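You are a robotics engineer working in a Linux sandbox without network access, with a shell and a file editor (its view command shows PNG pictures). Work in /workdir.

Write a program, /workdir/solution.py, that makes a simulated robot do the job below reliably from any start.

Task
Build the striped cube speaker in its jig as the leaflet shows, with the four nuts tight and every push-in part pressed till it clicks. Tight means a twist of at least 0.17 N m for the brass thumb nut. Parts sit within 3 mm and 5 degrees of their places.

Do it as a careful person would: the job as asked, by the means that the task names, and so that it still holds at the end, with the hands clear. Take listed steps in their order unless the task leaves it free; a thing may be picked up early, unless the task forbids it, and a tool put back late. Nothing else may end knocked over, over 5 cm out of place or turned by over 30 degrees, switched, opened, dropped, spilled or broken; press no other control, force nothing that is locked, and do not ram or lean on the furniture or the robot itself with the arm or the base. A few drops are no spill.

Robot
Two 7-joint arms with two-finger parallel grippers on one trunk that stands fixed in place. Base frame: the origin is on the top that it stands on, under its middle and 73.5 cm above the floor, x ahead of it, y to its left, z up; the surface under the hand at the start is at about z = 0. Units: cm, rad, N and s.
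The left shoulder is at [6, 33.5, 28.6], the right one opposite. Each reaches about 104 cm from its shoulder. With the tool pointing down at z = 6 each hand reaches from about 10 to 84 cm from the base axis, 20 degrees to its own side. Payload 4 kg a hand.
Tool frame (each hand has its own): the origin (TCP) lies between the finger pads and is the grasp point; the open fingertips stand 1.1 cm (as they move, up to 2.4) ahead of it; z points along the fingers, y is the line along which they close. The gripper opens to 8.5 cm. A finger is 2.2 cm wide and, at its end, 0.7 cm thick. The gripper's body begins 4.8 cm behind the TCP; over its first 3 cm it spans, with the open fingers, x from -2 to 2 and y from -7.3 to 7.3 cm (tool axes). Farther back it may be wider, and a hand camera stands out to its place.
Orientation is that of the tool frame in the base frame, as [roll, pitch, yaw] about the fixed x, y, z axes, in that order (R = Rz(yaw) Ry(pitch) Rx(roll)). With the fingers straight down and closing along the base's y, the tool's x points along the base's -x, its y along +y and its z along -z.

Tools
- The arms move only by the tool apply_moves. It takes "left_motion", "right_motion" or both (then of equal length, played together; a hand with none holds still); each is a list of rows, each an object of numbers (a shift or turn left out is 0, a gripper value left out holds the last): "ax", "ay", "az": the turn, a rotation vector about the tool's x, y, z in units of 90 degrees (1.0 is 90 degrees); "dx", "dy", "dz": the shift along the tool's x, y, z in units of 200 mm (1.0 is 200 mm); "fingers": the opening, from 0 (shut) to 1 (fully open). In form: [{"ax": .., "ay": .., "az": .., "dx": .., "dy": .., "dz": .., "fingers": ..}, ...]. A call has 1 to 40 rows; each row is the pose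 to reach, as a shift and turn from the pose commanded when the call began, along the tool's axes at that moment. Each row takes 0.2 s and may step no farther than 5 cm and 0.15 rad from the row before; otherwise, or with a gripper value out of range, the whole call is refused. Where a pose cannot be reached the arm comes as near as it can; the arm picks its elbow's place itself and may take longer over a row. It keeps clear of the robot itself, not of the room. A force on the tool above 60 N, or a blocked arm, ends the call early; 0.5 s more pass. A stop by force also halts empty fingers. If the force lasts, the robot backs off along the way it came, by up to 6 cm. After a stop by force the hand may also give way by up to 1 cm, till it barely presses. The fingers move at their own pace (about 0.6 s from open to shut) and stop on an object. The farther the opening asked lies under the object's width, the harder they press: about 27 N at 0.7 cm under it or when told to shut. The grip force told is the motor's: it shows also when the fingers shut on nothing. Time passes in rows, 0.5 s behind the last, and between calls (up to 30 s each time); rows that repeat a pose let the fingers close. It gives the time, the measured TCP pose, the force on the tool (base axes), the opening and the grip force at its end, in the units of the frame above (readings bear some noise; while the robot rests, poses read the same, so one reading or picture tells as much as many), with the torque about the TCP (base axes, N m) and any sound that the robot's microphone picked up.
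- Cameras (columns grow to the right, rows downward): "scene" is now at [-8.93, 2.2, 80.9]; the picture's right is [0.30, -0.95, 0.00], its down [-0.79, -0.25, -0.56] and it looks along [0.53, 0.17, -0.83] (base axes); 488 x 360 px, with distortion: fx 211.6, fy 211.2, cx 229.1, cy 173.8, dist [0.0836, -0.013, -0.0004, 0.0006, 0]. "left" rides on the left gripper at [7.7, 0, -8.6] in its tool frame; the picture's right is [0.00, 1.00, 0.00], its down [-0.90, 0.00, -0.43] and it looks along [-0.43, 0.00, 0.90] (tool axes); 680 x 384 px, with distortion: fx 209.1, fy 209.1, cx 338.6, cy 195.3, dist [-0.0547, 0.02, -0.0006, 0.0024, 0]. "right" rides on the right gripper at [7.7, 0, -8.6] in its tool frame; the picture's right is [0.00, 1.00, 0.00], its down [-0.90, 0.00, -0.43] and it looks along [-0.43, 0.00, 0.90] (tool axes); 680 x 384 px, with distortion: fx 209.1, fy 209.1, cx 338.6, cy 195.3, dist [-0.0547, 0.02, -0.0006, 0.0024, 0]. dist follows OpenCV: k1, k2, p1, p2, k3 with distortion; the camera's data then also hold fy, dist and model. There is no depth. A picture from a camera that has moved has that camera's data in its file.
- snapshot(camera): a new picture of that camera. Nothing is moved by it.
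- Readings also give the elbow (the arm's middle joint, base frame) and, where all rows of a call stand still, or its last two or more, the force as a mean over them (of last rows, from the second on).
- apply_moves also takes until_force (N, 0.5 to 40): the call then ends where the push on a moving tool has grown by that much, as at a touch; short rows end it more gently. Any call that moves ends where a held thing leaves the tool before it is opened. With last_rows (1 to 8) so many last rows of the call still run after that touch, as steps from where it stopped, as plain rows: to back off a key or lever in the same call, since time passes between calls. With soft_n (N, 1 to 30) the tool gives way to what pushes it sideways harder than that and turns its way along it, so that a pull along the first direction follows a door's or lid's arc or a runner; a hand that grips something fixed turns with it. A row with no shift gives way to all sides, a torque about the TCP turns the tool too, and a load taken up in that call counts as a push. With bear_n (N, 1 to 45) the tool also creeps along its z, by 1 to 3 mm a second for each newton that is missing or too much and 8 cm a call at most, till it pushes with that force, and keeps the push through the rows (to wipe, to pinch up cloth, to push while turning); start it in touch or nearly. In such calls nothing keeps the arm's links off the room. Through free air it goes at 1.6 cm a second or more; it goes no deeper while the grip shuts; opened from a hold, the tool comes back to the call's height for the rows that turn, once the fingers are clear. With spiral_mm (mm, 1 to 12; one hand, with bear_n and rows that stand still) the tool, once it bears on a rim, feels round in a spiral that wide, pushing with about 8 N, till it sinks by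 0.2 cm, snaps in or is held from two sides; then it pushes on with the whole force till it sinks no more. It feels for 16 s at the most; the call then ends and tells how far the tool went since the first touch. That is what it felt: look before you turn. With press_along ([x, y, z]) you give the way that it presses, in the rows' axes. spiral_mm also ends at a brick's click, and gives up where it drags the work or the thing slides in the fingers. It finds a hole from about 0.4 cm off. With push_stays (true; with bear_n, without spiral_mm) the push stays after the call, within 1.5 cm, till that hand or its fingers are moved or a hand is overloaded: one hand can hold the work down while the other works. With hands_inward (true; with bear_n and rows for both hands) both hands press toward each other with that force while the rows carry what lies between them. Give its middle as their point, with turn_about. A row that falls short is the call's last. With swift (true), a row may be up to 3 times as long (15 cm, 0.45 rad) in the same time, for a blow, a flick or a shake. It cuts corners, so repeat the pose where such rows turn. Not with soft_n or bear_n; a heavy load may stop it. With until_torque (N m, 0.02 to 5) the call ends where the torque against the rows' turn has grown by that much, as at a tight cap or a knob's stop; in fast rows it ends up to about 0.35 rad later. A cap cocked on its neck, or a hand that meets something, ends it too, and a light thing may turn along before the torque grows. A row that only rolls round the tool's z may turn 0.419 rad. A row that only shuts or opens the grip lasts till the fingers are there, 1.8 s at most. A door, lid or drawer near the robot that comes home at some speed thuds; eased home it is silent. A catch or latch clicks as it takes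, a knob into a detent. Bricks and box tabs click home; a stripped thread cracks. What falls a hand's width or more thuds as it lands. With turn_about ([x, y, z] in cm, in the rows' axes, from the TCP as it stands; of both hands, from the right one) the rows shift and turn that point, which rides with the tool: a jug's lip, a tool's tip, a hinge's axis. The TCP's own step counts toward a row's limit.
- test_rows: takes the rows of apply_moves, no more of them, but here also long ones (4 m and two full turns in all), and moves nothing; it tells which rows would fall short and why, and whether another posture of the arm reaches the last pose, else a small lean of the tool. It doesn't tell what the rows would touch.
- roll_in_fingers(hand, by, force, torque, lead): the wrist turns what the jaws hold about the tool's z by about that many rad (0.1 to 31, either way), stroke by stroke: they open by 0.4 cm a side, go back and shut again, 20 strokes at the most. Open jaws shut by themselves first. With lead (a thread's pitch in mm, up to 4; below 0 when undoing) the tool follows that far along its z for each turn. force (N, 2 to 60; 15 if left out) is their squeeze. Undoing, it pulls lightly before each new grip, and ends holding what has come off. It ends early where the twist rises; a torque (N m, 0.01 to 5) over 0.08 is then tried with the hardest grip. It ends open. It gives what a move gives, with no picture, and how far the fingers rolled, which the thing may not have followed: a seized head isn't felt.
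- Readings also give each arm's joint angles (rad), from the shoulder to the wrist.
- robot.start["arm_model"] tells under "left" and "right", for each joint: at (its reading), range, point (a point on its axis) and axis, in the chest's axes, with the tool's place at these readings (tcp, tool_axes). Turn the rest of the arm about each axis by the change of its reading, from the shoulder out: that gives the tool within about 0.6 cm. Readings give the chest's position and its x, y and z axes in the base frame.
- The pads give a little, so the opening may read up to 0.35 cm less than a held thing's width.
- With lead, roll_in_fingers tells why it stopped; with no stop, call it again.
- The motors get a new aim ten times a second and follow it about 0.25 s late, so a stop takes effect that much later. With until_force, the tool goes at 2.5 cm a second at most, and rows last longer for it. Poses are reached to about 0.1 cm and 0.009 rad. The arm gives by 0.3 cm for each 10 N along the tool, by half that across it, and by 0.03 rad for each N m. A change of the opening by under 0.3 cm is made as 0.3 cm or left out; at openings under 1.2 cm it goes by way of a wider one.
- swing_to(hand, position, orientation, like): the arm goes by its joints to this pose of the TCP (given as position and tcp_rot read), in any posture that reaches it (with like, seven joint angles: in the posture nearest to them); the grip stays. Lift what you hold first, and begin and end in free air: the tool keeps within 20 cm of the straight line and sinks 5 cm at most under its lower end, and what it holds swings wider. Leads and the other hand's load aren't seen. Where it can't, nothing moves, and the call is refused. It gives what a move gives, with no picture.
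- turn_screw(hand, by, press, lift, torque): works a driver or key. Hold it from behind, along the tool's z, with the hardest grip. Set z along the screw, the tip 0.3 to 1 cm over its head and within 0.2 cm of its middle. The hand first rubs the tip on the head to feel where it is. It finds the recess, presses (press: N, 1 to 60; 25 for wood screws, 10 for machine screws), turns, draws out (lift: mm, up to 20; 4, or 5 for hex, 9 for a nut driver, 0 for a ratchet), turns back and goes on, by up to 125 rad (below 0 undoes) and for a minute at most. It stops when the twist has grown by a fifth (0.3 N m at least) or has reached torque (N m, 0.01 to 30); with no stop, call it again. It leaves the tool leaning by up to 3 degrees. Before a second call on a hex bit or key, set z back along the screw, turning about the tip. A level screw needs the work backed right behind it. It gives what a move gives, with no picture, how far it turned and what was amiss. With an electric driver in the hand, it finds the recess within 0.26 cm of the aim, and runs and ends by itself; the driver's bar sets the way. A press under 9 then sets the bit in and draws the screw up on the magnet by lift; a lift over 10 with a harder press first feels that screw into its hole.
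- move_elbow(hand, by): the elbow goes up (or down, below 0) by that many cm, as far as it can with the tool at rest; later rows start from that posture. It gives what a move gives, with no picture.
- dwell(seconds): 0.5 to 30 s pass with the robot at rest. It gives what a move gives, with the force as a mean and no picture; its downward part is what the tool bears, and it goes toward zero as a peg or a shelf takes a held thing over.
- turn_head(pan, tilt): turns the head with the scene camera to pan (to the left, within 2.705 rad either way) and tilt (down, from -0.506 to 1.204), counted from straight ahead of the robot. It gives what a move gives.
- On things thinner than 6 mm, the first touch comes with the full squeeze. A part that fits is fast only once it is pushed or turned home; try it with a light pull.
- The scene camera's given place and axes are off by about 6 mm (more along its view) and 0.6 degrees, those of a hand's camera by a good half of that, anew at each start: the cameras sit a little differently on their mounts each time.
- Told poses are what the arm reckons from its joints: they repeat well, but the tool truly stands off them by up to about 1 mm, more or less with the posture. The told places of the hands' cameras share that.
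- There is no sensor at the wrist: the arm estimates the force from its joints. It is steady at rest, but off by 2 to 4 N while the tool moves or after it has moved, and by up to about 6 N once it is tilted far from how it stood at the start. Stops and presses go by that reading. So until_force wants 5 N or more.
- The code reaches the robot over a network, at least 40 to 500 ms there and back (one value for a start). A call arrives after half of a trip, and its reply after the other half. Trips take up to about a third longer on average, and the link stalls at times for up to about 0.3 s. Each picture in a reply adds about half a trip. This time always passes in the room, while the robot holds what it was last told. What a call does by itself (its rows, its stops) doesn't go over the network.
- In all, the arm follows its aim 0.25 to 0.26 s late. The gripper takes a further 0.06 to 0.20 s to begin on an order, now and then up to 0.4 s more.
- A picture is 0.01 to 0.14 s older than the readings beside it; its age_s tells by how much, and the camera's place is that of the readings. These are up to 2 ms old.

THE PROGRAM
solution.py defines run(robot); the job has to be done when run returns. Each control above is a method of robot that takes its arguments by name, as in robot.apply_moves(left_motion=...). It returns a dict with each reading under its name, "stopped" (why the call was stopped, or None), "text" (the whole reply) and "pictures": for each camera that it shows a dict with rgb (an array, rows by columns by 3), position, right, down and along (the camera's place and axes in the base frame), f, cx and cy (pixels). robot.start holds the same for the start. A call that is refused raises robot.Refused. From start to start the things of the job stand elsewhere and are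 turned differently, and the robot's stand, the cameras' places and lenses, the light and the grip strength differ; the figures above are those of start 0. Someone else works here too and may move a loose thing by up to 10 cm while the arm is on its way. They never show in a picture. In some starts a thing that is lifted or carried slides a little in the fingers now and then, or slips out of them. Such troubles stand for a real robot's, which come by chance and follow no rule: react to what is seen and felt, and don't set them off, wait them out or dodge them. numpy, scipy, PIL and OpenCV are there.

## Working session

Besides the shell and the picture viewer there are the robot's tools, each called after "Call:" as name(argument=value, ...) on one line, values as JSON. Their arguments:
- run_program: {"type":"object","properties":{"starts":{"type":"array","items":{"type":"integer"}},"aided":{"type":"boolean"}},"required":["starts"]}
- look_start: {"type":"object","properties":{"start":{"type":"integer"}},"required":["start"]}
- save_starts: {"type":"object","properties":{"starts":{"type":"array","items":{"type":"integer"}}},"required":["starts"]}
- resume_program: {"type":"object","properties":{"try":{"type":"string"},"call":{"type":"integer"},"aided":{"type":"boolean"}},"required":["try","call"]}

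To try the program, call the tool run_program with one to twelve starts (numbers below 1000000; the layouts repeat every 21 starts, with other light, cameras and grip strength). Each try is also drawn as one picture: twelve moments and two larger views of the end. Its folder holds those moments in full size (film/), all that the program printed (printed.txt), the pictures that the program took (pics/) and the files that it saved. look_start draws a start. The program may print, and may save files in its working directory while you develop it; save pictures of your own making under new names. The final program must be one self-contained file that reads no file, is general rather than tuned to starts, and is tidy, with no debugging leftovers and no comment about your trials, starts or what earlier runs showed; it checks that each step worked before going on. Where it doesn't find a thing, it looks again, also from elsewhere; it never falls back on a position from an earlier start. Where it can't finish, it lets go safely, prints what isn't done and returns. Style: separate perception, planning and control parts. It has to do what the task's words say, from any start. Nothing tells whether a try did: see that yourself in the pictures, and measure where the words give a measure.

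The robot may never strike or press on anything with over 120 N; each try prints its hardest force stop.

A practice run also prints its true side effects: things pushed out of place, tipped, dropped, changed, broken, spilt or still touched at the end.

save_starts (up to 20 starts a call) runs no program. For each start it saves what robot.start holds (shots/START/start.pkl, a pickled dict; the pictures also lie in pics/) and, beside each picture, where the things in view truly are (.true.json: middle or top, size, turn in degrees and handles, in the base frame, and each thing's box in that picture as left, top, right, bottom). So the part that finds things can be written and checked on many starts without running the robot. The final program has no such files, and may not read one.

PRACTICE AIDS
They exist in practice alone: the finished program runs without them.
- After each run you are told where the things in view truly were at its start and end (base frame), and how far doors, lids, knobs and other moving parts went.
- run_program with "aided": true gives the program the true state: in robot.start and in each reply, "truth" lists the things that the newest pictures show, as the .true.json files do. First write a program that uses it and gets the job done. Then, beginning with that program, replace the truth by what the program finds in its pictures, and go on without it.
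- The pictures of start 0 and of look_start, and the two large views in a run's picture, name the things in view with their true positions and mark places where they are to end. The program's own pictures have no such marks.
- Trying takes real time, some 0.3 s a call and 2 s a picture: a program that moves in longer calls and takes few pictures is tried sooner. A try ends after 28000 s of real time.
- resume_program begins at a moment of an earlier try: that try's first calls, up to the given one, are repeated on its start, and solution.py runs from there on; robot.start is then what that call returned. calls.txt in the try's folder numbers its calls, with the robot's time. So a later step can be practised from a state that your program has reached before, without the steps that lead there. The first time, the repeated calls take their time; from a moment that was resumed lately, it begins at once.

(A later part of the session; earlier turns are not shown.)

```bash
cd /workdir && ls && wc -l solution.py && cmp solution.py dev/final_029.py
```

```text
build.sh
dev
pics
runs
shots
solution.py
src
start0
2208 solution.py
```

```bash
cd /workdir && cat src/80_job*.py
```

```text
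# ======================================================================================
# The job: the leaflet's steps, one after another.
# ======================================================================================

ATTEMPTS = 8
PARKED = tool_pose((35, -35, 42), PI / 2), (0, -0.05, 0, 1.55, 0, 1.65, -1.5)
NUDGES = [(0, 0, 0)] + [(0.14 * np.cos(k * PI / 3), 0.14 * np.sin(k * PI / 3), 0) for k in (0, 3, 1, 4, 2, 5)]
FREE_STROKES = 13  # a started nut runs about this far before it bears on the plate
FAULTS = {"laid": "it doesn't sit right", "pushed": "it didn't click", "screwed": "it didn't get tight"}


class Builder(Handler):
    """Of the step in hand it keeps: the part once it has been left in the jig (placed), where that part
    was taken from (origin) or lost (lost_at), the tool's poses of all grips so far (tried), and how many
    sounds had been heard before (since)."""

    def __init__(self, robot):
        super().__init__(robot, Scene())
        self.other_arm = Arm(robot, "right")
        self.placed = self.origin = self.lost_at = None
        self.tried, self.since = [], 0

    def prepare(self):
        """Clears the right arm away and surveys the bench."""
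        self.other_arm.rise(PARKED[0][2, 3] - self.other_arm.pose[2, 3], ROW_SHIFT)
        self.other_arm.swing(*PARKED)
        first = survey_viewpoints(0)[0]
        self.arm.swing(first, posture(first))
        views = self.survey()
        if not self.scene.calibrate(views):
            views += self.survey()
            if not self.scene.calibrate(views):
                raise Setback("the jig wasn't found")
        self.scene.discover(views)
        if any(map(self.scene.missing, KIT)):
            dbg('second survey', [k.name for k in KIT if self.scene.missing(k)])  #dbg
            self.scene.discover(self.survey())
        dbg('survey', [k.name for k in KIT if self.scene.missing(k)], (self.scene.camera.in_tool - CAMERA_IN_TOOL)[:3, 3], [(p.kind.name, p.pose[:2, 3].round(1).tolist()) for p in self.scene.built + self.scene.loose])  #dbg

    def find(self, kind, seat):
        """The loose part of this kind that was lost or set down last, or else one that lies well within reach."""
        scene = self.scene
        if scene.missing(kind) and (self.lost_at is not None or not scene.lying(kind)):
            self.search(kind, seat if self.lost_at is None or gap_between(self.lost_at, seat) < 2 else self.lost_at)
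        if not scene.lying(kind):
            raise Setback("it wasn't found")
        if self.lost_at is not None and not scene.missing(kind):
            return scene.lying(kind)[0]
        return min(scene.lying(kind), key=lambda part: max(0, abs(gap_between(part.pose, pose_of(SHOULDER)) - 48) - 18))

    def pick(self, part, grasp):
        self.origin = self.lost_at = part.pose
        self.tried.append(part.pose @ grasp)
        self.take(part, grasp)

    def place(self, step):
        """Brings a part for this step into its seat, by way of the table if it can't be gripped for that as it lies."""
        scene, seat = self.scene, self.scene.seat(step)
        for _ in range(6):
            part = self.find(step.kind, seat)
            if has_dropped_in(part, seat, step.entry):
                yaw = yaw_of(part.spun_towards(seat).pose)
                self.placed = Part(part.kind, flat_pose(*part.pose[:2, 3], seat[2, 3], yaw))
                return scene.forget(part)
            transfer = None if isinstance(part, Fallen) else plan_transfer(part, seat, scene.obstacles(part))
            if transfer:
                dbg('transfer', part.kind.name, part.pose[:2, 3], 'merit', transfer.merit, 'drop', transfer.goal[2, 3] - seat[2, 3], 'turn', yaw_of(transfer.goal), 'at', transfer.grasp[:3, 3])  #dbg
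                self.pick(part, transfer.grasp)
                return self.insert(step, transfer.goal)
            part, staging = plan_clearing(scene, part, seat, self.tried)
            if not staging:
                break
            dbg('staging', part.kind.name, part.pose[:3, 3], round(np.degrees(tilt_of(part.pose))), '->', staging.goal[:3, 3], round(np.degrees(tilt_of(staging.goal))), staging.merit)  #dbg
            self.pick(part, staging.grasp)
            self.put_down(staging.goal)
            self.lost_at = staging.goal
            if part.kind is not step.kind and scene.missing(part.kind):
                self.search(part.kind, staging.goal)
        scene.forget(*scene.lying(step.kind))
        raise Setback("no way to grip it was found")

    def insert(self, step, goal):
        """Brings the held part into its seat and leaves it there."""
        seat = self.scene.seat(step)
        if step.fixing == "screwed":
            goal = goal @ flat_pose(0, 0, 0, STROKE_YAW - yaw_and_lean(goal @ self.grasp)[0])
        hover = shifted(goal, (seat[2, 3] + step.entry + 0.4 - goal[2, 3]) * UP)
        self.travel(shifted(hover, 0.4 * UP) @ self.grasp)
        self.line_up(hover)
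        gap = self.lower_to(goal, beyond=0.0 if step.kind.hole else 0.3)
        dbg('  lowered', step.kind.name, gap, self.arm.sounds[-1:])  #dbg
        if step.kind.hole:
            self.thread_on_rods(goal, hover, gap)
        elif step.fixing == "screwed":
            self.start_nut(goal, gap > step.entry - 0.08)
        else:
            self.push_in(step, goal, gap > step.entry - 0.12)

    def thread_on_rods(self, goal, hover, gap):
        for nudge in NUDGES:
            if gap < 0.4:
                self.placed = self.let_go()
                return
            self.arm.move_straight(shifted(hover, nudge) @ self.grasp, row_shift=SLOW)
            self.line_up(shifted(hover, nudge))
            gap = self.lower_to(goal)
            dbg('  nudged', nudge, gap)  #dbg
        raise Setback("it caught on the rods")

    def start_nut(self, goal, on_rim):
        if on_rim:
            self.arm.bear_down(8, spiral_mm=2.5)
            dbg('  spiral', self.height_over(goal), self.arm.reply['stopped'])  #dbg
        start = self.held_pose
        self.arm.bear_down(6, [start @ flat_pose(0, 0, 0, -turn) @ self.grasp for turn in np.linspace(0, STROKE, 21)])
        dbg('  started', self.height_over(goal), self.arm.reply['stopped'], truth_of(Part(NUT, self.held_pose)))  #dbg
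        self.placed = Part(NUT, flat_pose(*self.release(0.8).pose[:2, 3], goal[2, 3]))

    def push_in(self, step, goal, on_rim):
        force = 20 if step.fixing == "pushed" else 8
        if on_rim and not self.clicked:
            self.arm.bear_down(force, spiral_mm=3)
            dbg('  spiral', self.height_over(goal), self.arm.reply['stopped'], self.arm.sounds[-1:])  #dbg
            if self.height_over(goal) > max(step.entry - 0.1, 0.45) and not self.clicked:
                raise Setback("it didn't find its way into its seat")
        elif step.fixing == "pushed" and not self.clicked:
            self.arm.bear_down(force)
            dbg('  bear', self.height_over(goal), self.arm.sounds[-1:])  #dbg
        self.placed = Part(self.let_go().kind, goal)

    @property
    def clicked(self):
        return self.arm.heard(CLICKS, self.since)

    def make_fast(self, step):
        """True if the placed part has clicked home or has been felt to be tight."""
        if step.fixing == "screwed":
            return self.tighten(self.placed, FREE_STROKES)
        return step.fixing == "pushed" and (self.clicked or self.press_on(self.placed))

    def inspect(self, step, aside):
        """Looks at the jig; gives the placed part as it is seen there, or None."""
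        scene, kind, seat = self.scene, step.kind, self.scene.seat(step)
        views = self.look_from(viewpoints_round(scene.host.pose, aside))
        level = flat_pose(*(self.placed.pose if kind.hole else seat)[:2, 3], seat[2, 3], yaw_of(self.placed.pose))
        seen = refit(Part(kind, level), views, FREE if kind.radius > 2.7 else UPRIGHT)
        dbg('inspect', kind.name, (seen.pose - seat)[:3, 3], tilt_of(seen.pose), 'agree', agreement(seen, views), colour_share(seen, views), truth_of(seen))  #dbg
        if kind.hole:
            self.placed = refit(Part(kind, level), views, LYING)
        else:
            scene.host.pose = refit(scene.host, views, LYING, (2, 1.5)).pose
        return seen if is_shown(seen, views, 0.4) and colour_share(seen, views) > 0.25 else None

    def attempt(self, step):
        """Takes the step as far as it is still to be done, and checks it."""
        if not self.placed:
            self.place(step)
        seat, fast = self.scene.seat(step), self.make_fast(step)
        for aside in (0, 3) if step.fixing == "laid" else (0,):
            seen = self.inspect(step, aside)
            if fast or step.fixing == "laid" and seen and is_seated(seen, seat):
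                return self.scene.add_built(self.placed)
            if step.fixing == "laid" and seen and not aside:
                self.press_on(seen, [10])
        if not (seen and step.fixing == "screwed"):
            self.placed, self.lost_at = None, seat
        raise Setback(FAULTS[step.fixing])

    def recover(self):
        """Leaves the hand empty and in free air."""
        if self.held and self.arm.grips(self.held_width):
            self.arm.rise(1.5)
            return self.put_down(self.origin)
        if self.held:
            self.lost_at = self.release(PICK_SLACK).pose
        elif self.arm.squeezing:
            self.arm.set_fingers(self.arm.opening + PICK_SLACK)
        self.arm.draw_back(2.5)

    def persist(self, action):
        """Tries an action again and again, putting things right in between; raises the last setback."""
        for attempt in range(ATTEMPTS):
            try:
                if attempt:
                    self.recover()
                return action()
            except TROUBLES as setback:
                dbg('SETBACK', setback, '' if isinstance(setback, Setback) else 'CRASH ' + _tb.format_exc())  #dbg
                if attempt == ATTEMPTS - 1:
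                    raise

    def press_sprung_parts(self, since):
        """If a pushed part was heard to spring out, presses on them in turn till one clicks home."""
        pushed = [step.kind for step in LEAFLET if step.fixing == "pushed"]
        if self.arm.heard(POPS, since):
            any(self.press_on(part, (15, 25, 32)) for part in self.scene.built[::-1] if part.kind in pushed)

    def go_round_nuts(self):
        """Each nut that is tightened eases the others, so all are tried once more."""
        for nut in self.scene.built:
            if nut.kind is NUT and not self.tighten(nut, 0):
                raise Setback("a nut didn't get tight")

    def carry_out(self, step):
        self.placed = self.origin = self.lost_at = None
        self.tried, self.since = [], len(self.arm.sounds)
        self.persist(lambda: self.attempt(step))
        self.persist(lambda: self.press_sprung_parts(self.since))
        if step.kind is NUT and not self.scene.unbuilt(NUT):
            self.persist(self.go_round_nuts)

    def stand_clear(self):
        if self.held or self.arm.squeezing:
            self.recover()
        self.travel(viewpoint(40, 26, 30, -PI / 2))


def run(robot):
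    builder, done = Builder(robot), 0
    try:
        builder.persist(builder.prepare)
        for step in LEAFLET:
            builder.carry_out(step)
            done += 1
    except TROUBLES as setback:
        print(f"Stopped at the {LEAFLET[done].kind.name}: {setback}.")
        print("Not done:", ", ".join(step.kind.name for step in LEAFLET[done:]))
    try:
        builder.persist(builder.stand_clear)
    except TROUBLES as setback:
        print(f"The hand couldn't be drawn clear: {setback}.")
```

```bash
cd /workdir && cat src/70_hand*.py; cat src/60_arm*.py
```

```text
# ======================================================================================
# Control: looking, taking, putting, pressing and turning, each checked by sight and touch.
# ======================================================================================

LOOK_BACK = 6.5  # how far the hand stands back from a grasp to look at the part
FELT_SQUEEZE = 0.95  # holds the soft damper without crushing it
NUT_OPENING = NUT.width + 0.8
CLICKS, POPS = ("snap", "click"), ("pop",)
STROKE_YAW, STROKE, TEST_STROKE = -1.3, 2.7, 1.2
TIGHT = 0.2  # N m


class Handler:
    """The left arm at work on the scene.  held: the part in the fingers; grasp: the tool's pose in its frame."""

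    def __init__(self, robot, scene):
        self.robot, self.scene = robot, scene
        self.arm = Arm(robot, "left")
        self.held = self.grasp = None
        self.surveys = 0

    def look(self):
        picture = self.robot.snapshot(camera="left")["pictures"]["left"]
        return View(self.scene.camera, picture, self.arm.pose, self.arm.opening)

    def unwind(self):
        """Turns the wrist back, with the arm stretched out high over the bench."""
        for way in route(self.arm.pose, OUTSTRETCHED, self.arm.opening, self.scene.obstacles()):
            self.arm.play(sample_way(way))
        self.arm.swing(OUTSTRETCHED, posture(OUTSTRETCHED))
        dbg('UNWOUND', self.arm.reading('joint angles'))  #dbg

    def travel(self, goal, opening=None, leeway=0.5):
        load = None
        if self.arm.wound_up and not self.held:
            self.unwind()
        if self.held:
            outline = self.held.kind.outline[::3]
            load = apply(inverse(self.grasp), np.vstack([outline, outline + self.held.kind.height * UP]))
        widest = max(self.arm.opening, opening or 0)
        self.arm.follow(route(self.arm.pose, goal, widest, self.scene.obstacles(), load), opening, leeway=leeway)
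        self.check_hold()

    def look_from(self, viewpoints, open_wide=False):
        views = []
        for tool in viewpoints:
            self.travel(tool, leeway=7)
            if open_wide and self.arm.opening < FULL_OPENING - 0.5:
                self.arm.set_fingers(FULL_OPENING)
            views.append(self.look())
        return views

    def survey(self):
        self.surveys += 1
        return self.look_from(survey_viewpoints(self.surveys - 1), open_wide=True)

    def search(self, kind, expected):
        """Looks for a lost part round its expected place, then all over the bench; closely at each likely place."""
        scene, views, tried, found = self.scene, [], [], []
        for whole_bench in (False, True):
            views += self.survey() if whole_bench else self.look_from(viewpoints_round(expected), open_wide=True)
            standing = [part for part in scene.discover(views) if part.kind is kind]
            scene.forget(*standing)
            guesses = likely_places(kind, views, scene.known, expected)
            for guess in standing + (guesses[:4] if whole_bench else guesses[:2] + [Fallen(kind, expected)]):
                if all(norm(guess.centre - place) > 2 for place in tried):
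                    tried.append(guess.centre)
                    close = self.look_from(viewpoints_close(guess, scene.obstacles()))
                    part = close and make_out(Fallen(kind, guess.pose), close, scene.known, expected)
                    if not part:
                        continue
                    if part.score > PLAIN_EVIDENCE or guess in standing or gap_between(part.pose, expected) < 1:
                        return scene.loose.insert(0, part)
                    found.append(part)
        scene.loose[:0] = sorted(found, key=lambda part: part.score)[-1:] or standing

    @property
    def held_width(self):
        return grip_width(self.held.kind, self.grasp)

    def check_hold(self):
        if self.held and not self.arm.grips(self.held_width):
            raise Setback("it slipped out of the fingers")

    def take(self, part, grasp):
        """Looks at the part from close by, grips it, measures how it sits in the fingers, and lifts it."""
        kind, scene, width = part.kind, self.scene, grip_width(part.kind, grasp)
        self.travel(within_reach(part.pose @ grasp @ pose_of((0, 0, -LOOK_BACK))), width + PICK_SLACK)
        if not (isinstance(part, Fallen) or scene.confirm(part, [self.look()])):
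            raise Setback("it isn't where it was")
        tool = part.pose @ grasp
        if clearance(tool, width + PICK_SLACK, scene.obstacles(part)) < 0:
            raise Setback("something lies in the way of the fingers")
        self.arm.move_straight(tool @ pose_of((0, 0, -min(kind.height + 0.8, 4.5))))
        scene.forget(part)
        if self.arm.feel(tool) and norm((self.arm.pose - tool)[:3, 3]) > 0.4:
            raise Setback("the fingers met something on their way down")
        self.arm.set_fingers(width - FELT_SQUEEZE if kind is FELT else 0)
        view = self.look()
        gripped = as_gripped(part, grasp, view)
        if not (gripped and self.arm.grips(width)):
            self.arm.set_fingers(max(self.arm.opening, width) + PICK_SLACK)
            raise Setback("the fingers didn't close on it")
        self.held, self.grasp = gripped, inverse(gripped.pose) @ view.tool
        self.arm.rise(1.5)
        self.check_hold()

    def measure_hold(self):
        """Where the held part is now, by a new picture."""
        view = self.look()
        expected = Part(self.held.kind, view.tool @ inverse(self.grasp))
        seen = track(expected, view)
        d = inverse(expected.pose) @ seen.pose  #dbg
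        dbg('hold', 'moved', d[:3, 3], turn_of(d) * 100, 'agree', agreement(expected, [view]), agreement(seen, [view]), truth_of(seen))  #dbg
        if agreement(seen, [view]) < (0.35 if seen.kind.hole else 0.15):
            raise Setback("it doesn't sit in the fingers as it should")
        self.held, self.grasp = seen, inverse(seen.pose) @ view.tool
        return view

    def line_up(self, goal):
        """Brings the held part to this pose, by looking and correcting."""
        for _ in range(3):
            view = self.measure_hold()
            sideways, upward, tilt = misfit(self.held, goal)
            dbg('  misfit', sideways, upward, tilt)  #dbg
            if sideways < 0.07 and upward > -0.2 and tilt < 0.02:
                return
            self.arm.move_straight(goal @ self.grasp @ inverse(view.tool) @ self.arm.pose, row_shift=SLOW)
            self.check_hold()

    @property
    def held_pose(self):
        return self.arm.pose @ inverse(self.grasp)

    def height_over(self, pose):
        return self.held_pose[2, 3] - pose[2, 3]

    def lower_to(self, pose, beyond=0.0):
        """Feels straight down till the held part is level with this pose; tells how high it stayed."""
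        self.arm.feel(shifted(self.arm.pose, -(self.height_over(pose) + beyond) * UP))
        self.check_hold()
        return self.height_over(pose)

    def release(self, slack=RELEASE_SLACK):
        """Opens the fingers; gives the part as it was left."""
        part, width, self.held = self.held.at(self.held_pose), self.held_width, None
        self.arm.set_fingers(max(self.arm.opening, width) + slack)
        return part

    def let_go(self, slack=RELEASE_SLACK):
        part = self.release(slack)
        self.arm.draw_back(min(part.kind.height + 0.6, 3))
        return part

    def put_down(self, pose):
        """Sets the held part down outside the jig.  One that had fallen or is set down aslant has to be found anew."""
        self.travel(shifted(pose, 1.2 * UP) @ self.grasp)
        self.lower_to(pose, beyond=0.15)
        part = self.let_go(PICK_SLACK)
        if not isinstance(part, Fallen) and tilt_of(pose) < 0.01:
            self.scene.loose.insert(0, part.at(flat_pose(*part.pose[:2, 3], pose[2, 3], yaw_of(part.pose))))

    def press_on(self, part, forces=(15, 25, 35, 45)):
        """Presses on top of a part, harder and harder; True once it clicks."""
        tool = plan_press(part, self.scene.obstacles(part))
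        if tool is None:
            return False
        self.travel(shifted(tool, 1.3 * UP), part.kind.tender)
        since = len(self.arm.sounds)
        self.arm.feel(shifted(tool, -0.3 * UP))
        for force in forces:
            if not self.arm.heard(CLICKS, since):
                self.arm.bear_down(force)
                dbg('  press', force, self.arm.pose[2, 3] - tool[2, 3], self.arm.sounds[since:])  #dbg
        self.arm.draw_back(tool[2, 3] + 1.4 - self.arm.pose[2, 3])
        return self.arm.heard(CLICKS, since)

    def centre_on(self, nut):
        if gap_between(self.arm.pose, nut.pose) > 0.15:
            self.arm.move_straight(shifted(self.arm.pose, (*(nut.pose - self.arm.pose)[:2, 3], 0)), row_shift=SLOW)

    def stroke(self, nut, angle, **options):
        """Winds the open fingers back, shuts them on the nut and turns it; True if that was stopped."""
        if self.arm.squeezing and gap_between(self.arm.pose, nut.pose) > 0.15:
            self.arm.set_fingers(NUT_OPENING)
        self.centre_on(nut)
        turned = (STROKE_YAW - yaw_and_lean(self.arm.pose)[0] + 1) % (2 * PI) - 1
        self.arm.roll(-turned, NUT_OPENING)
        self.centre_on(nut)
        stopped = self.arm.roll(angle, 0, **options)
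        dbg('  stroke', angle, bool(stopped), truth_of(Part(NUT, shifted(self.arm.pose, -2.76 * UP))))  #dbg
        return bool(stopped)

    def tighten(self, nut, free_strokes):
        """Turns a started nut down till twice in a row it resists with the full twist; True if it did."""
        place = nut.pose[:3, 3] + (0.3 + tip_reach(NUT.width)) * UP
        if gap_between(self.arm.pose, nut.pose) > 0.5 or self.arm.pose[2, 3] > place[2] + 2:
            self.travel(tool_pose(place + 1.5 * UP, STROKE_YAW), NUT_OPENING)
        self.arm.feel(tool_pose(place, yaw_and_lean(self.arm.pose)[0]))
        resisted = 0
        for count in range(free_strokes + 12):
            if count >= free_strokes:
                resisted = resisted + 1 if self.stroke(nut, TEST_STROKE, until_torque=TIGHT) else 0
            if resisted < 2:
                self.stroke(nut, STROKE)
            if resisted == 2 or not self.arm.grips(NUT.width):
                break
        tight = resisted == 2 and self.arm.grips(NUT.width)
        self.arm.set_fingers(NUT_OPENING)
        self.arm.draw_back(1.6)
        return tight
# ======================================================================================
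# Control: the arm's moves.
# ======================================================================================

ROW_SHIFT, ROW_TURN, ROW_ROLL, ROWS_PER_CALL = 3.0, 0.09, 0.15, 21
SLOW = 0.9  # cm a row, close to things
TOUCH = 6.0  # N


class Setback(Exception):
    """A step didn't go as planned, and is to be taken up afresh."""


TROUBLES = (Setback, ArithmeticError, LookupError, RuntimeError, ValueError, cv2.error)  # the others: a fit broke down


def sample_way(way, row_shift=ROW_SHIFT):
    """Poses along a way, one for each row, that start and end gently."""
    marks = [way(share) for share in np.linspace(0, 1, 13)]
    steps = [inverse(before) @ after for before, after in zip(marks, marks[1:])]
    rows = 12 * max(max(norm(step[:3, 3]) / row_shift, norm(turn_of(step)) / ROW_TURN) for step in steps)
    if rows < 0.003:
        return []
    shares = np.linspace(0, 1, int(np.ceil(rows)) + 1)[1:]
    return [way(share * share * (3 - 2 * share)) for share in shares]


def row_for(step, opening):
    """The row of apply_moves for a move given in the tool's frame."""
    values = np.round([*step[:3, 3] / 20, *turn_of(step) / (PI / 2)], 6)
    row = dict(zip(("dx", "dy", "dz", "ax", "ay", "az"), values.tolist()))
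    if opening is not None:
        row["fingers"] = float(np.clip(opening / FULL_OPENING, 0, 1))
    return row


class Arm:
    """One arm, its latest readings and all sounds heard in its calls."""

    def __init__(self, robot, side):
        self.robot, self.side, self.reply = robot, side, robot.start
        self.sounds = []

    def reading(self, name):
        return self.reply[f"{self.side}_{name}"]

    @property
    def pose(self):
        return pose_of(self.reading("position"), Rotation.from_euler("xyz", self.reading("tcp_rot")).as_rotvec())

    @property
    def opening(self):
        return self.reading("opening")

    @property
    def squeezing(self):
        return self.reading("grasp_force") > 1.5

    def grips(self, width):
        return self.squeezing and -0.9 < self.opening - width < 0.45

    def heard(self, words, since):
        return any(word in sound for sound in self.sounds[since:] for word in words)

    def call(self, control, **arguments):
        """Calls one of the robot's controls, and tells why it was stopped, if it was."""
        try:
            self.reply = getattr(self.robot, control)(**arguments)
        except self.robot.Refused as refusal:
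            raise Setback(f"the robot refused a move: {refusal}") from refusal
        self.sounds.append(str(self.reply.get("heard") or ""))
        return self.reply["stopped"]

    def play(self, poses, opening=None, **options):
        """Moves through the poses; tells why it stopped short, if it did."""
        start = self.pose
        for first in range(0, len(poses), ROWS_PER_CALL):
            batch = poses[first:first + ROWS_PER_CALL]
            if len(batch) > 8 and not options:
                self.raise_elbow()
            rows = [row_for(inverse(start) @ pose, opening) for pose in batch]
            stopped = self.call("apply_moves", **{f"{self.side}_motion": rows}, **options)
            if stopped:
                return stopped
            start = batch[-1]
        return None

    def follow(self, ways, opening=None, row_shift=ROW_SHIFT, leeway=0.5):
        """A move through free space, made good if it ends short of its goal by more than the leeway."""
        goal = ways[-1](1.0)
        for _ in range(3):
            poses = [pose for way in ways for pose in sample_way(way, row_shift)]
            stopped = self.play(poses + [goal], opening)
            miss = norm((goal - self.pose)[:3, 3])
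            if not stopped and miss < leeway:
                return
            if stopped or miss > 3:
                break
            ways = [line_between(self.pose, goal)]
        raise Setback(f"a move ended {miss:.1f} cm short; {stopped or 'out of reach'}")

    def move_straight(self, goal, opening=None, row_shift=ROW_SHIFT):
        self.follow([line_between(self.pose, goal)], opening, row_shift)

    def rise(self, height, row_shift=SLOW):
        self.move_straight(shifted(self.pose, height * UP), None, row_shift)

    def draw_back(self, length):
        """Draws the empty fingers back along their own axis, as far as the arm reaches."""
        goal = self.pose @ pose_of((0, 0, -length))
        for _ in range(3):
            self.play(sample_way(line_between(self.pose, goal), SLOW) + [goal])
            if norm((goal - self.pose)[:3, 3]) < 0.5:
                break

    def feel(self, goal, row_shift=0.45):
        """Moves straight and slowly towards the goal; True if it touched something on the way."""
        way = line_between(self.pose, goal)
        count = int(np.ceil(norm((goal - self.pose)[:3, 3]) / row_shift + 1e-6))
        return bool(self.play([way(share) for share in np.linspace(0, 1, count + 1)[1:]], until_force=TOUCH))

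    def set_fingers(self, opening):
        self.play([self.pose], opening)

    def bear_down(self, force, poses=None, **options):
        """Pushes straight down with this force, standing still or through the poses."""
        down = -self.pose[2, :3]
        return self.play(poses or [self.pose] * 6, bear_n=force, press_along=down.tolist(), **options)

    def roll(self, angle, opening, **options):
        """Sets the fingers, then turns about the tool's axis; tells why it stopped short, if it did."""
        turns = np.linspace(0, angle, int(np.ceil(abs(angle) / ROW_ROLL)) + 1)
        rows = [row_for(flat_pose(0, 0, 0, turn), opening) for turn in (*turns, angle)]
        return self.call("apply_moves", **{f"{self.side}_motion": rows}, **options)

    def swing(self, goal, like):
        orientation = Rotation.from_matrix(goal[:3, :3]).as_euler("xyz")
        self.call("swing_to", hand=self.side, position=goal[:3, 3].tolist(), orientation=orientation.tolist(),
                  like=[float(angle) for angle in like])

    def raise_elbow(self):
        """The elbow drifts sideways in long moves; this brings it back up, with the tool at rest."""
        if abs(self.reading("joint angles")[2]) > 0.6:
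            self.call("move_elbow", hand=self.side, by=30)

    @property
    def wound_up(self):
        """Whether the wrist has turned over or has run to its stop."""
        joints = self.reading("joint angles")
        return abs(joints[4]) > 1.8 or abs(joints[6]) > 3.0
```

```bash
cd /workdir && ls runs/029_start106 | head; sed -n '755,935p' runs/029_start106/calls.txt | cut -c1-220
```

```text
calls.txt
film
film.png
pics
printed.txt
solution.py
755 2028.9 s apply_moves
756 2029.5 s snapshot
757 2031.2 s apply_moves
758 2033.2 s apply_moves
759 2035.1 s apply_moves
760 2035.5 s snapshot
761 2037.4 s apply_moves
762 2042.7 s apply_moves
763 2044.6 s apply_moves
764 2045.1 s snapshot
765 2047.1 s apply_moves
766 2049.3 s apply_moves
767 2051.7 s apply_moves
768 2053.5 s apply_moves
769 2055.1 s apply_moves
770 2056.7 s apply_moves
771 2058.8 s apply_moves
772 2061.0 s apply_moves
773 2063.2 s apply_moves
774 2065.4 s apply_moves
775 2067.5 s apply_moves
776 2069.7 s apply_moves
777 2071.8 s apply_moves
778 2073.0 s apply_moves
779 2076.4 s apply_moves
780 2076.9 s snapshot
781 2082.2 s apply_moves
782 2082.7 s snapshot
783 2084.7 s apply_moves
784 2089.8 s apply_moves
785 2091.3 s apply_moves
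786 2091.8 s snapshot
787 2097.1 s apply_moves
788 2097.6 s snapshot
789 2103.0 s apply_moves
790 2103.4 s snapshot
791 2107.6 s apply_moves
792 2108.2 s snapshot
793 2112.4 s apply_moves
794 2112.8 s snapshot
795 2117.1 s apply_moves
796 2117.6 s snapshot
797 2126.2 s apply_moves
798 2128.9 s apply_moves
799 2131.0 s apply_moves
800 2133.8 s apply_moves
801 2136.6 s apply_moves
802 2139.4 s apply_moves
803 2141.6 s apply_moves
804 2143.9 s apply_moves
805 2146.2 s apply_moves
806 2147.8 s apply_moves
807 2151.2 s apply_moves
808 2151.6 s snapshot
809 2157.0 s apply_moves
810 2157.4 s snapshot
811 2159.4 s apply_moves
812 2164.5 s apply_moves
813 2166.1 s apply_moves
814 2166.5 s snapshot
815 2171.6 s apply_moves
816 2172.0 s snapshot
817 2177.1 s apply_moves
818 2177.5 s snapshot
819 2181.5 s apply_moves
820 2182.0 s snapshot
821 2186.3 s apply_moves
822 2186.7 s snapshot
823 2190.8 s apply_moves
824 2191.2 s snapshot
825 2200.0 s apply_moves
826 2202.9 s apply_moves
827 2204.8 s apply_moves
828 2207.8 s apply_moves
829 2210.1 s apply_moves
830 2212.2 s apply_moves
831 2214.9 s apply_moves
832 2217.2 s apply_moves
833 2218.7 s apply_moves
834 2220.0 s apply_moves
835 2223.4 s apply_moves
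836 2223.8 s snapshot
837 2229.0 s apply_moves
838 2229.5 s snapshot
839 2231.5 s apply_moves
840 2236.5 s apply_moves
841 2238.1 s apply_moves
842 2238.6 s snapshot
843 2243.8 s apply_moves
844 2244.3 s snapshot
845 2248.8 s apply_moves
846 2249.2 s snapshot
847 2253.5 s apply_moves
848 2253.9 s snapshot
849 2258.1 s apply_moves
850 2258.6 s snapshot
851 2262.6 s apply_moves
852 2263.1 s snapshot
853 2271.3 s apply_moves
854 2274.3 s apply_moves
855 2276.3 s apply_moves
856 2279.0 s apply_moves
857 2281.2 s apply_moves
858 2283.8 s apply_moves
859 2286.0 s apply_moves
860 2287.5 s apply_moves
861 2289.6 s apply_moves
862 2291.2 s apply_moves
863 2294.7 s apply_moves
864 2295.1 s snapshot
865 2300.3 s apply_moves
866 2300.7 s snapshot
867 2302.7 s apply_moves
868 2307.7 s apply_moves
869 2309.3 s apply_moves
870 2309.7 s snapshot
871 2314.7 s apply_moves
872 2315.1 s snapshot
873 2320.0 s apply_moves
874 2320.5 s snapshot
875 2324.6 s apply_moves
876 2325.1 s snapshot
877 2329.1 s apply_moves
878 2329.6 s snapshot
879 2333.8 s apply_moves
880 2334.2 s snapshot
881 2342.9 s apply_moves
882 2345.9 s apply_moves
883 2347.9 s apply_moves
884 2350.1 s apply_moves
885 2352.3 s apply_moves
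886 2354.6 s apply_moves
887 2357.3 s apply_moves
888 2359.6 s apply_moves
889 2361.1 s apply_moves
890 2364.5 s apply_moves
891 2365.0 s snapshot
892 2370.2 s apply_moves
893 2370.6 s snapshot
894 2372.7 s apply_moves
895 2377.7 s apply_moves
896 2379.3 s apply_moves
897 2379.8 s snapshot
898 2385.0 s apply_moves
899 2385.5 s snapshot
900 2390.3 s apply_moves
901 2390.8 s snapshot
902 2395.0 s apply_moves
903 2395.6 s snapshot
904 2399.8 s apply_moves
905 2400.2 s snapshot
906 2404.5 s apply_moves
907 2404.9 s snapshot
908 2413.4 s apply_moves
909 2416.0 s apply_moves
910 2416.7 s snapshot
911 2418.5 s apply_moves
912 2420.4 s apply_moves
913 2422.3 s apply_moves
914 2422.8 s snapshot
915 2424.7 s apply_moves
916 2426.5 s apply_moves
917 2427.0 s snapshot
918 2428.6 s apply_moves
919 2429.1 s snapshot
920 2430.6 s apply_moves
921 2431.1 s snapshot
922 2433.2 s apply_moves
923 2435.5 s apply_moves
924 2437.7 s apply_moves
925 2439.5 s apply_moves
926 2441.1 s apply_moves
927 2442.7 s apply_moves
928 2444.7 s apply_moves
929 2446.9 s apply_moves
930 2449.0 s apply_moves
931 2450.7 s apply_moves
932 2452.2 s apply_moves
933 2455.7 s apply_moves
934 2456.1 s snapshot
935 2461.3 s apply_moves
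```

```bash
cd /workdir && cat src/40_scene*.py; cat src/25_steps*.py; grep -n "def plan_press" -A32 src/52_grasp*.py; cat dev/tl.py
```

```text
# ======================================================================================
# Perception: what is known of the bench.
# ======================================================================================


class Scene:
    """built: the parts in the jig, from the base up.  loose: the others, the latest finds first."""

    def __init__(self):
        self.camera = Camera()
        self.built, self.loose = [], []

    @property
    def host(self):
        """The topmost plate in the jig, from which the next seat is measured."""
        return [part for part in self.built if part.kind in PLATES][-1]

    def seat(self, step):
        return self.host.pose @ pose_of(step.spot)

    @property
    def known(self):
        return self.built + self.loose

    def obstacles(self, without=None):
        return np.vstack([np.zeros((0, 3))] + [part.top for part in self.known if part is not without])

    def unbuilt(self, kind):
        return KIT[kind] - sum(part.kind is kind for part in self.built)

    def lying(self, kind):
        return [part for part in self.loose if part.kind is kind]

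    def missing(self, kind):
        return max(self.unbuilt(kind) - len(self.lying(kind)), 0)

    def forget(self, *parts):
        self.loose = [part for part in self.loose if part not in parts]

    def add_built(self, part):
        self.built.append(part)
        if not self.unbuilt(part.kind):
            self.forget(*self.lying(part.kind))

    def calibrate(self, views):
        """Finds the base and the plates, and fits the camera's mount to them.  False without a base."""
        self.camera.in_tool = mean_pose([inverse(view.reading) @ view.told for view in views])
        top_view, plates = TopView(views), []
        for kind in PLATES:
            plates += top_view.find(kind, KIT[kind], least=0.08)
            top_view.taken = plates
        if len(plates) < 3 or plates[0].kind is not BASE:
            return False
        fit_poses(plates, views, reaches=(8, 6, 4, 3), mount_slack=LOOSE_MOUNT)
        plates = [part for part in plates if refine_lying(part, views) > 0.4 or part.kind is BASE]
        fit_poses(plates, views, reaches=(2, 1.5), mount_slack=LOOSE_MOUNT)
        self.built, self.loose = plates[:1], plates[1:]
        return agreement(self.host, views) > 0.4

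    def discover(self, views, kinds=KIT, around=None, span=14):
        """Looks for the parts of these kinds that stand on the table and whose places aren't known; gives the finds."""
        region = (TABLE_X, TABLE_Y)
        if around is not None:
            region = [np.clip(np.clip(middle, *limits) + np.array([-span, span]), *limits)
                      for middle, limits in zip(around[:2, 3], np.array(region))]
        top_view, known = TopView(views, *region), self.known
        for part in known:
            top_view.set_aside(part)
        for kind in filter(self.missing, kinds):
            for part in recognise(top_view, kind, self.missing(kind)):
                self.loose.insert(0, part)
                top_view.set_aside(part)
        return [part for part in self.loose if part not in known]

    def confirm(self, part, views):
        """Refits a loose part and checks on its neighbours; looks afresh for those that have left their places."""
        trial = part.at(part.pose)
        refine_lying(trial, views, quarters=False)
        gone = [other for other in self.loose if other is not part and gap_between(other.pose, part.pose) < 16
                and colour_share(other, views, "table") > 0.45]
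        dbg("confirm", part.kind.name, agreement(trial, views), colour_share(trial, views, "table"))  #dbg
        if is_shown(trial, views, 0.5 if part.kind.hole else 0.25):
            part.pose = trial.pose
        else:
            gone.append(part)
        if gone:
            dbg('gone', [(p.kind.name, p.pose[:2, 3].round(1).tolist()) for p in gone], agreement(trial, views), colour_share(trial, views, "table"))  #dbg
            self.forget(*gone)
            self.discover(views, [kind for kind in KIT if any(other.kind is kind for other in gone)], part.pose)
        return part in self.loose


def is_shown(part, views, least):
    """Whether the views show nearly all of the part's edges at its pose, or some of them and not the bare table."""
    edges = agreement(part, views)
    return edges > 0.85 or edges > least and colour_share(part, views, "table") < 0.35


def as_gripped(part, grasp, view):
    """The part on which the fingers have just closed, where the view shows it; None if it isn't there."""
    between = view.tool @ inverse(grasp)
    if isinstance(part, Fallen):
        return part.at(between)
    gripped = refit(part.at(flat_pose(*between[:2, 3], part.pose[2, 3], yaw_of(between))), [view], LYING)
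    dbg('take', part.kind.name, 'off', (inverse(view.tool) @ gripped.pose - inverse(grasp))[:3, 3], 'agree', agreement(gripped, [view]), colour_share(gripped, [view], "table"), 'w', view.opening, truth_of(gripped))  #dbg
    return gripped if is_shown(gripped, [view], 0.2) else None


def track(part, view):
    """The held part where the view shows it: where it was expected, unless it fits clearly better after a slide."""
    if part.kind.hole:
        slid = [part.at(shifted(part.pose, -slide * UP)) for slide in np.arange(0, 1.3, 0.2)]
        stayed = refit(part, [view], FREE, (1.5,))
        options = [refit(part, [view], FREE)] + [refit(start, [view], FREE, (3, 2, 1.5)) for start in slid]
    else:
        stayed, options = part, [refit(part, [view], SLIDING)]
    moved = max(options, key=lambda option: agreement(option, [view]))
    gain = agreement(moved, [view]) - agreement(stayed, [view])
    return moved if gain > (0.08 if part.kind.hole else 0.2) else stayed


def misfit(part, seat):
    """How far the part is from its seat: sideways, upward and in tilt."""
    kind, local = part.kind, inverse(seat) @ part.pose
    spots = np.array([(x, y, 0) for x, y in ROD_SPOTS]) if kind.hole else kind.outline * bool(kind.period)
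    return norm((apply(local, spots) - spots)[:, :2], 1).max(), local[2, 3], tilt_of(local)


def has_dropped_in(part, seat, entry):
    """Whether the part lies squarely over its seat, below the height at which it enters it."""
    sideways, upward, tilt = misfit(part.spun_towards(seat), seat)
    return sideways < 0.35 and upward < entry - 0.1 and tilt < 0.15


def is_seated(part, seat):
    sideways, upward, tilt = misfit(part, seat)
    return sideways < 0.35 and upward < (0.25 if part.kind.radius > 2.7 else 0.45) and tilt < 0.06
@dataclass
class Step:
    """One part of the leaflet: its spot in the frame of its host, which is the last plate put on,
    the height over that seat at which it first meets something, and how it is made fast."""
    kind: Kind
    spot: tuple
    entry: float
    fixing: str = "laid"


LEAFLET = [
    Step(AMPLIFIER, (-2.6, 0, 1.0), 0.6, "pushed"),
    Step(BATTERY, (2.6, 0, 1.0), 0.6, "pushed"),
    Step(FELT, (0, 2.3, 1.6), 1.6),
    Step(PORT, (0, -2.6, 1.0), 0.6, "pushed"),
    Step(BIRCH_RING, (0, 0, 1.6), ROD_TOP - 1.6),
    Step(WALNUT_RING, (0, 0, 1.9), ROD_TOP - 3.5),
    Step(BIRCH_RING, (0, 0, 1.9), ROD_TOP - 5.4),
    Step(WALNUT_RING, (0, 0, 1.9), ROD_TOP - 7.3),
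    Step(BOARD, (0, 0, 1.9), ROD_TOP - 9.2),
    Step(DRIVER, (0, 0, -1.2), 2.8),
    Step(FRONT, (0, 0, 1.6), ROD_TOP - 10.8),
    *(Step(NUT, (*spot, 1.2), ROD_TOP - 12.0, "screwed") for spot in ROD_SPOTS),
    Step(BUTTON, (0, 4.6, 1.2), 0.8, "pushed"),
    Step(KNOB, (-4.6, 0, 1.2), 0.8, "pushed"),
    Step(KNOB, (4.6, 0, 1.2), 0.8, "pushed"),
    Step(TWEETER, (0, -4.5, 0.8), 0.4, "pushed"),
    Step(GRILLE, (0, 0, 0.9), 0.3, "pushed"),
]
85:def plan_press(part, obstacles):
86-    """The tool's pose with the fingertips on top of the part, or None if there is no room."""
87-    kind = part.kind
88-    tip_height = kind.height + tip_reach(kind.tender) - tip_reach(kind.width)
89-    tools = [part.pose @ grasp for grasp in grasps(kind, 0, tip_height)]
90-    merits = [(pose_merit(tool, kind.tender, obstacles, FARTHEST), tool) for tool in tools]
91-    return max((pair for pair in merits if pair[0] is not None), key=lambda pair: pair[0], default=(0, None))[1]
92-
93-
94-def free_spots(part, obstacles, shelves=()):
95-    """Poses for this part on the open table, the nearest first; then those on top of the shelves."""
96-    spots = corners(np.arange(20, 90, 2.0), np.arange(8, 35.1 - max(part.kind.half), 1.5), [0])
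97-    spots = spots[norm(spots[:, :2] - SHOULDER[:2], 1) > NEAREST + 3]
98-    yaws = [0.0, PI / 2, -PI / 2] if part.kind.hole else [0.0 if part.kind.period else yaw_of(part.pose)]
99-    margin = 1.0 if part.kind.hole else 2.8
100-    for yaw in yaws:
101-        for spot in spots[np.argsort(norm(spots - part.pose[:3, 3], 1))]:
102-            pose = flat_pose(*spot, yaw)
103-            if outline_distance(part.kind, apply(inverse(pose), obstacles)).min() > margin:
104-                yield pose
105-    for shelf in shelves:
106-        yield flat_pose(*shelf.pose[:2, 3], shelf.kind.height, 0.0)
107-
108-
109-def plan_staging(part, seat, obstacles, shelves):
110-    """A way to move the part, with a leaning hand if need be, to where it can be gripped for its seat;
111-    without a seat, just to an open place."""
112-    kind, options, roomy = part.kind, [], 0
113-    picks = [(merit - lean, grasp) for lean in LEANS for merit, grasp in possible_picks(part, lean, obstacles)]
114-    picks = sorted(picks, key=lambda pair: -pair[0])[:6]
115-    for pose in free_spots(part, obstacles, shelves) if picks else ():
116-        placings = [(merit, pose_merit(pose @ grasp, grip_width(kind, grasp) + PICK_SLACK, obstacles), grasp)
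117-                    for merit, grasp in picks]
"""tl.py run [t0 t1]: timeline of snapshots (call, time, tcp) of a run without logs"""
import sys,glob,json,os,numpy as np
r='/workdir/runs/'+sys.argv[1];t0,t1=map(float,sys.argv[2:4]) if sys.argv[2:] else (0,1e9)
C=[l.split() for l in open(r+'/calls.txt')];S=[c for c in C if c[3]=='snapshot']
F=sorted(glob.glob(r+'/pics/*_left.json'),key=lambda a:int(os.path.basename(a).split('_')[0]))[1:]
o=[]
for c,f in zip(S,F):
    j=json.load(open(f));j=j.get('camera',j);R=np.array([j['right'],j['down'],j['along']]).T
    z=R@np.array([0,-.43,.9]);x=R@np.array([0,-.9,-.43]);p=np.array(j['position'])-7.69*x+8.69*z
    if t0<=float(c[1])<=t1: o.append(f"{c[0]}/{os.path.basename(f)[:3]}@{float(c[1]):.0f}({p[0]:.0f},{p[1]:.0f},{p[2]:.0f})")
print(' '.join(o));print([(c[0],c[1],c[3]) for c in C if c[3]=='swing_to'])
```

```bash
cd /workdir && python dev/tl.py 029_start106 1990 2470; ls runs/029_start106/pics | tail -5; cat runs/029_start106/printed.txt; tail -12 runs/029_start106/calls.txt
```

```text
737/803@1992(36,34,10) 741/807@1998(36,33,3) 745/811@2006(57,8,16) 752/818@2019(54,12,20) 754/820@2025(57,13,20) 756/822@2030(50,24,9) 760/826@2036(51,23,3) 764/830@2045(57,12,15) 780/846@2077(54,12,20) 782/848@2083(57,13,20) 786/853@2092(54,12,21) 788/855@2098(57,13,21) 790/857@2103(52,9,24) 792/859@2108(58,8,24) 794/861@2113(59,8,24) 796/863@2118(53,2,24) 808/875@2152(54,12,20) 810/877@2157(57,13,20) 814/881@2166(54,12,21) 816/883@2172(57,13,21) 818/885@2178(52,9,24) 820/887@2182(58,7,23) 822/889@2187(59,8,24) 824/891@2191(53,2,23) 836/904@2224(54,12,20) 838/906@2230(57,13,20) 842/910@2239(54,12,21) 844/912@2244(57,13,21) 846/914@2249(53,10,23) 848/916@2254(60,8,23) 850/918@2259(60,8,23) 852/920@2263(54,2,23) 864/932@2295(54,12,20) 866/934@2301(57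,13,20) 870/938@2310(54,12,21) 872/940@2315(57,13,21) 874/943@2320(52,10,26) 876/945@2325(59,7,26) 878/947@2330(59,7,26) 880/949@2334(53,2,26) 891/960@2365(54,12,20) 893/962@2371(57,13,20) 897/966@2380(54,12,21) 899/968@2386(57,13,21) 901/970@2391(52,10,25) 903/972@2396(58,7,25) 905/974@2400(59,7,25) 907/976@2405(53,2,25) 910/979@2417(57,12,21) 914/983@2423(57,12,14) 917/986@2427(57,12,15) 919/988@2429(57,12,15) 921/990@2431(57,12,15) 934/100@2456(54,12,20) 936/100@2462(57,13,20)
[('2', '13.9', 'swing_to'), ('3', '16.9', 'swing_to')]
986_left.png
988_left.json
988_left.png
990_left.json
990_left.png
926 2441.1 s apply_moves
927 2442.7 s apply_moves
928 2444.7 s apply_moves
929 2446.9 s apply_moves
930 2449.0 s apply_moves
931 2450.7 s apply_moves
932 2452.2 s apply_moves
933 2455.7 s apply_moves
934 2456.1 s snapshot
935 2461.3 s apply_moves
936 2461.8 s snapshot
937 2465.6 s apply_moves
```

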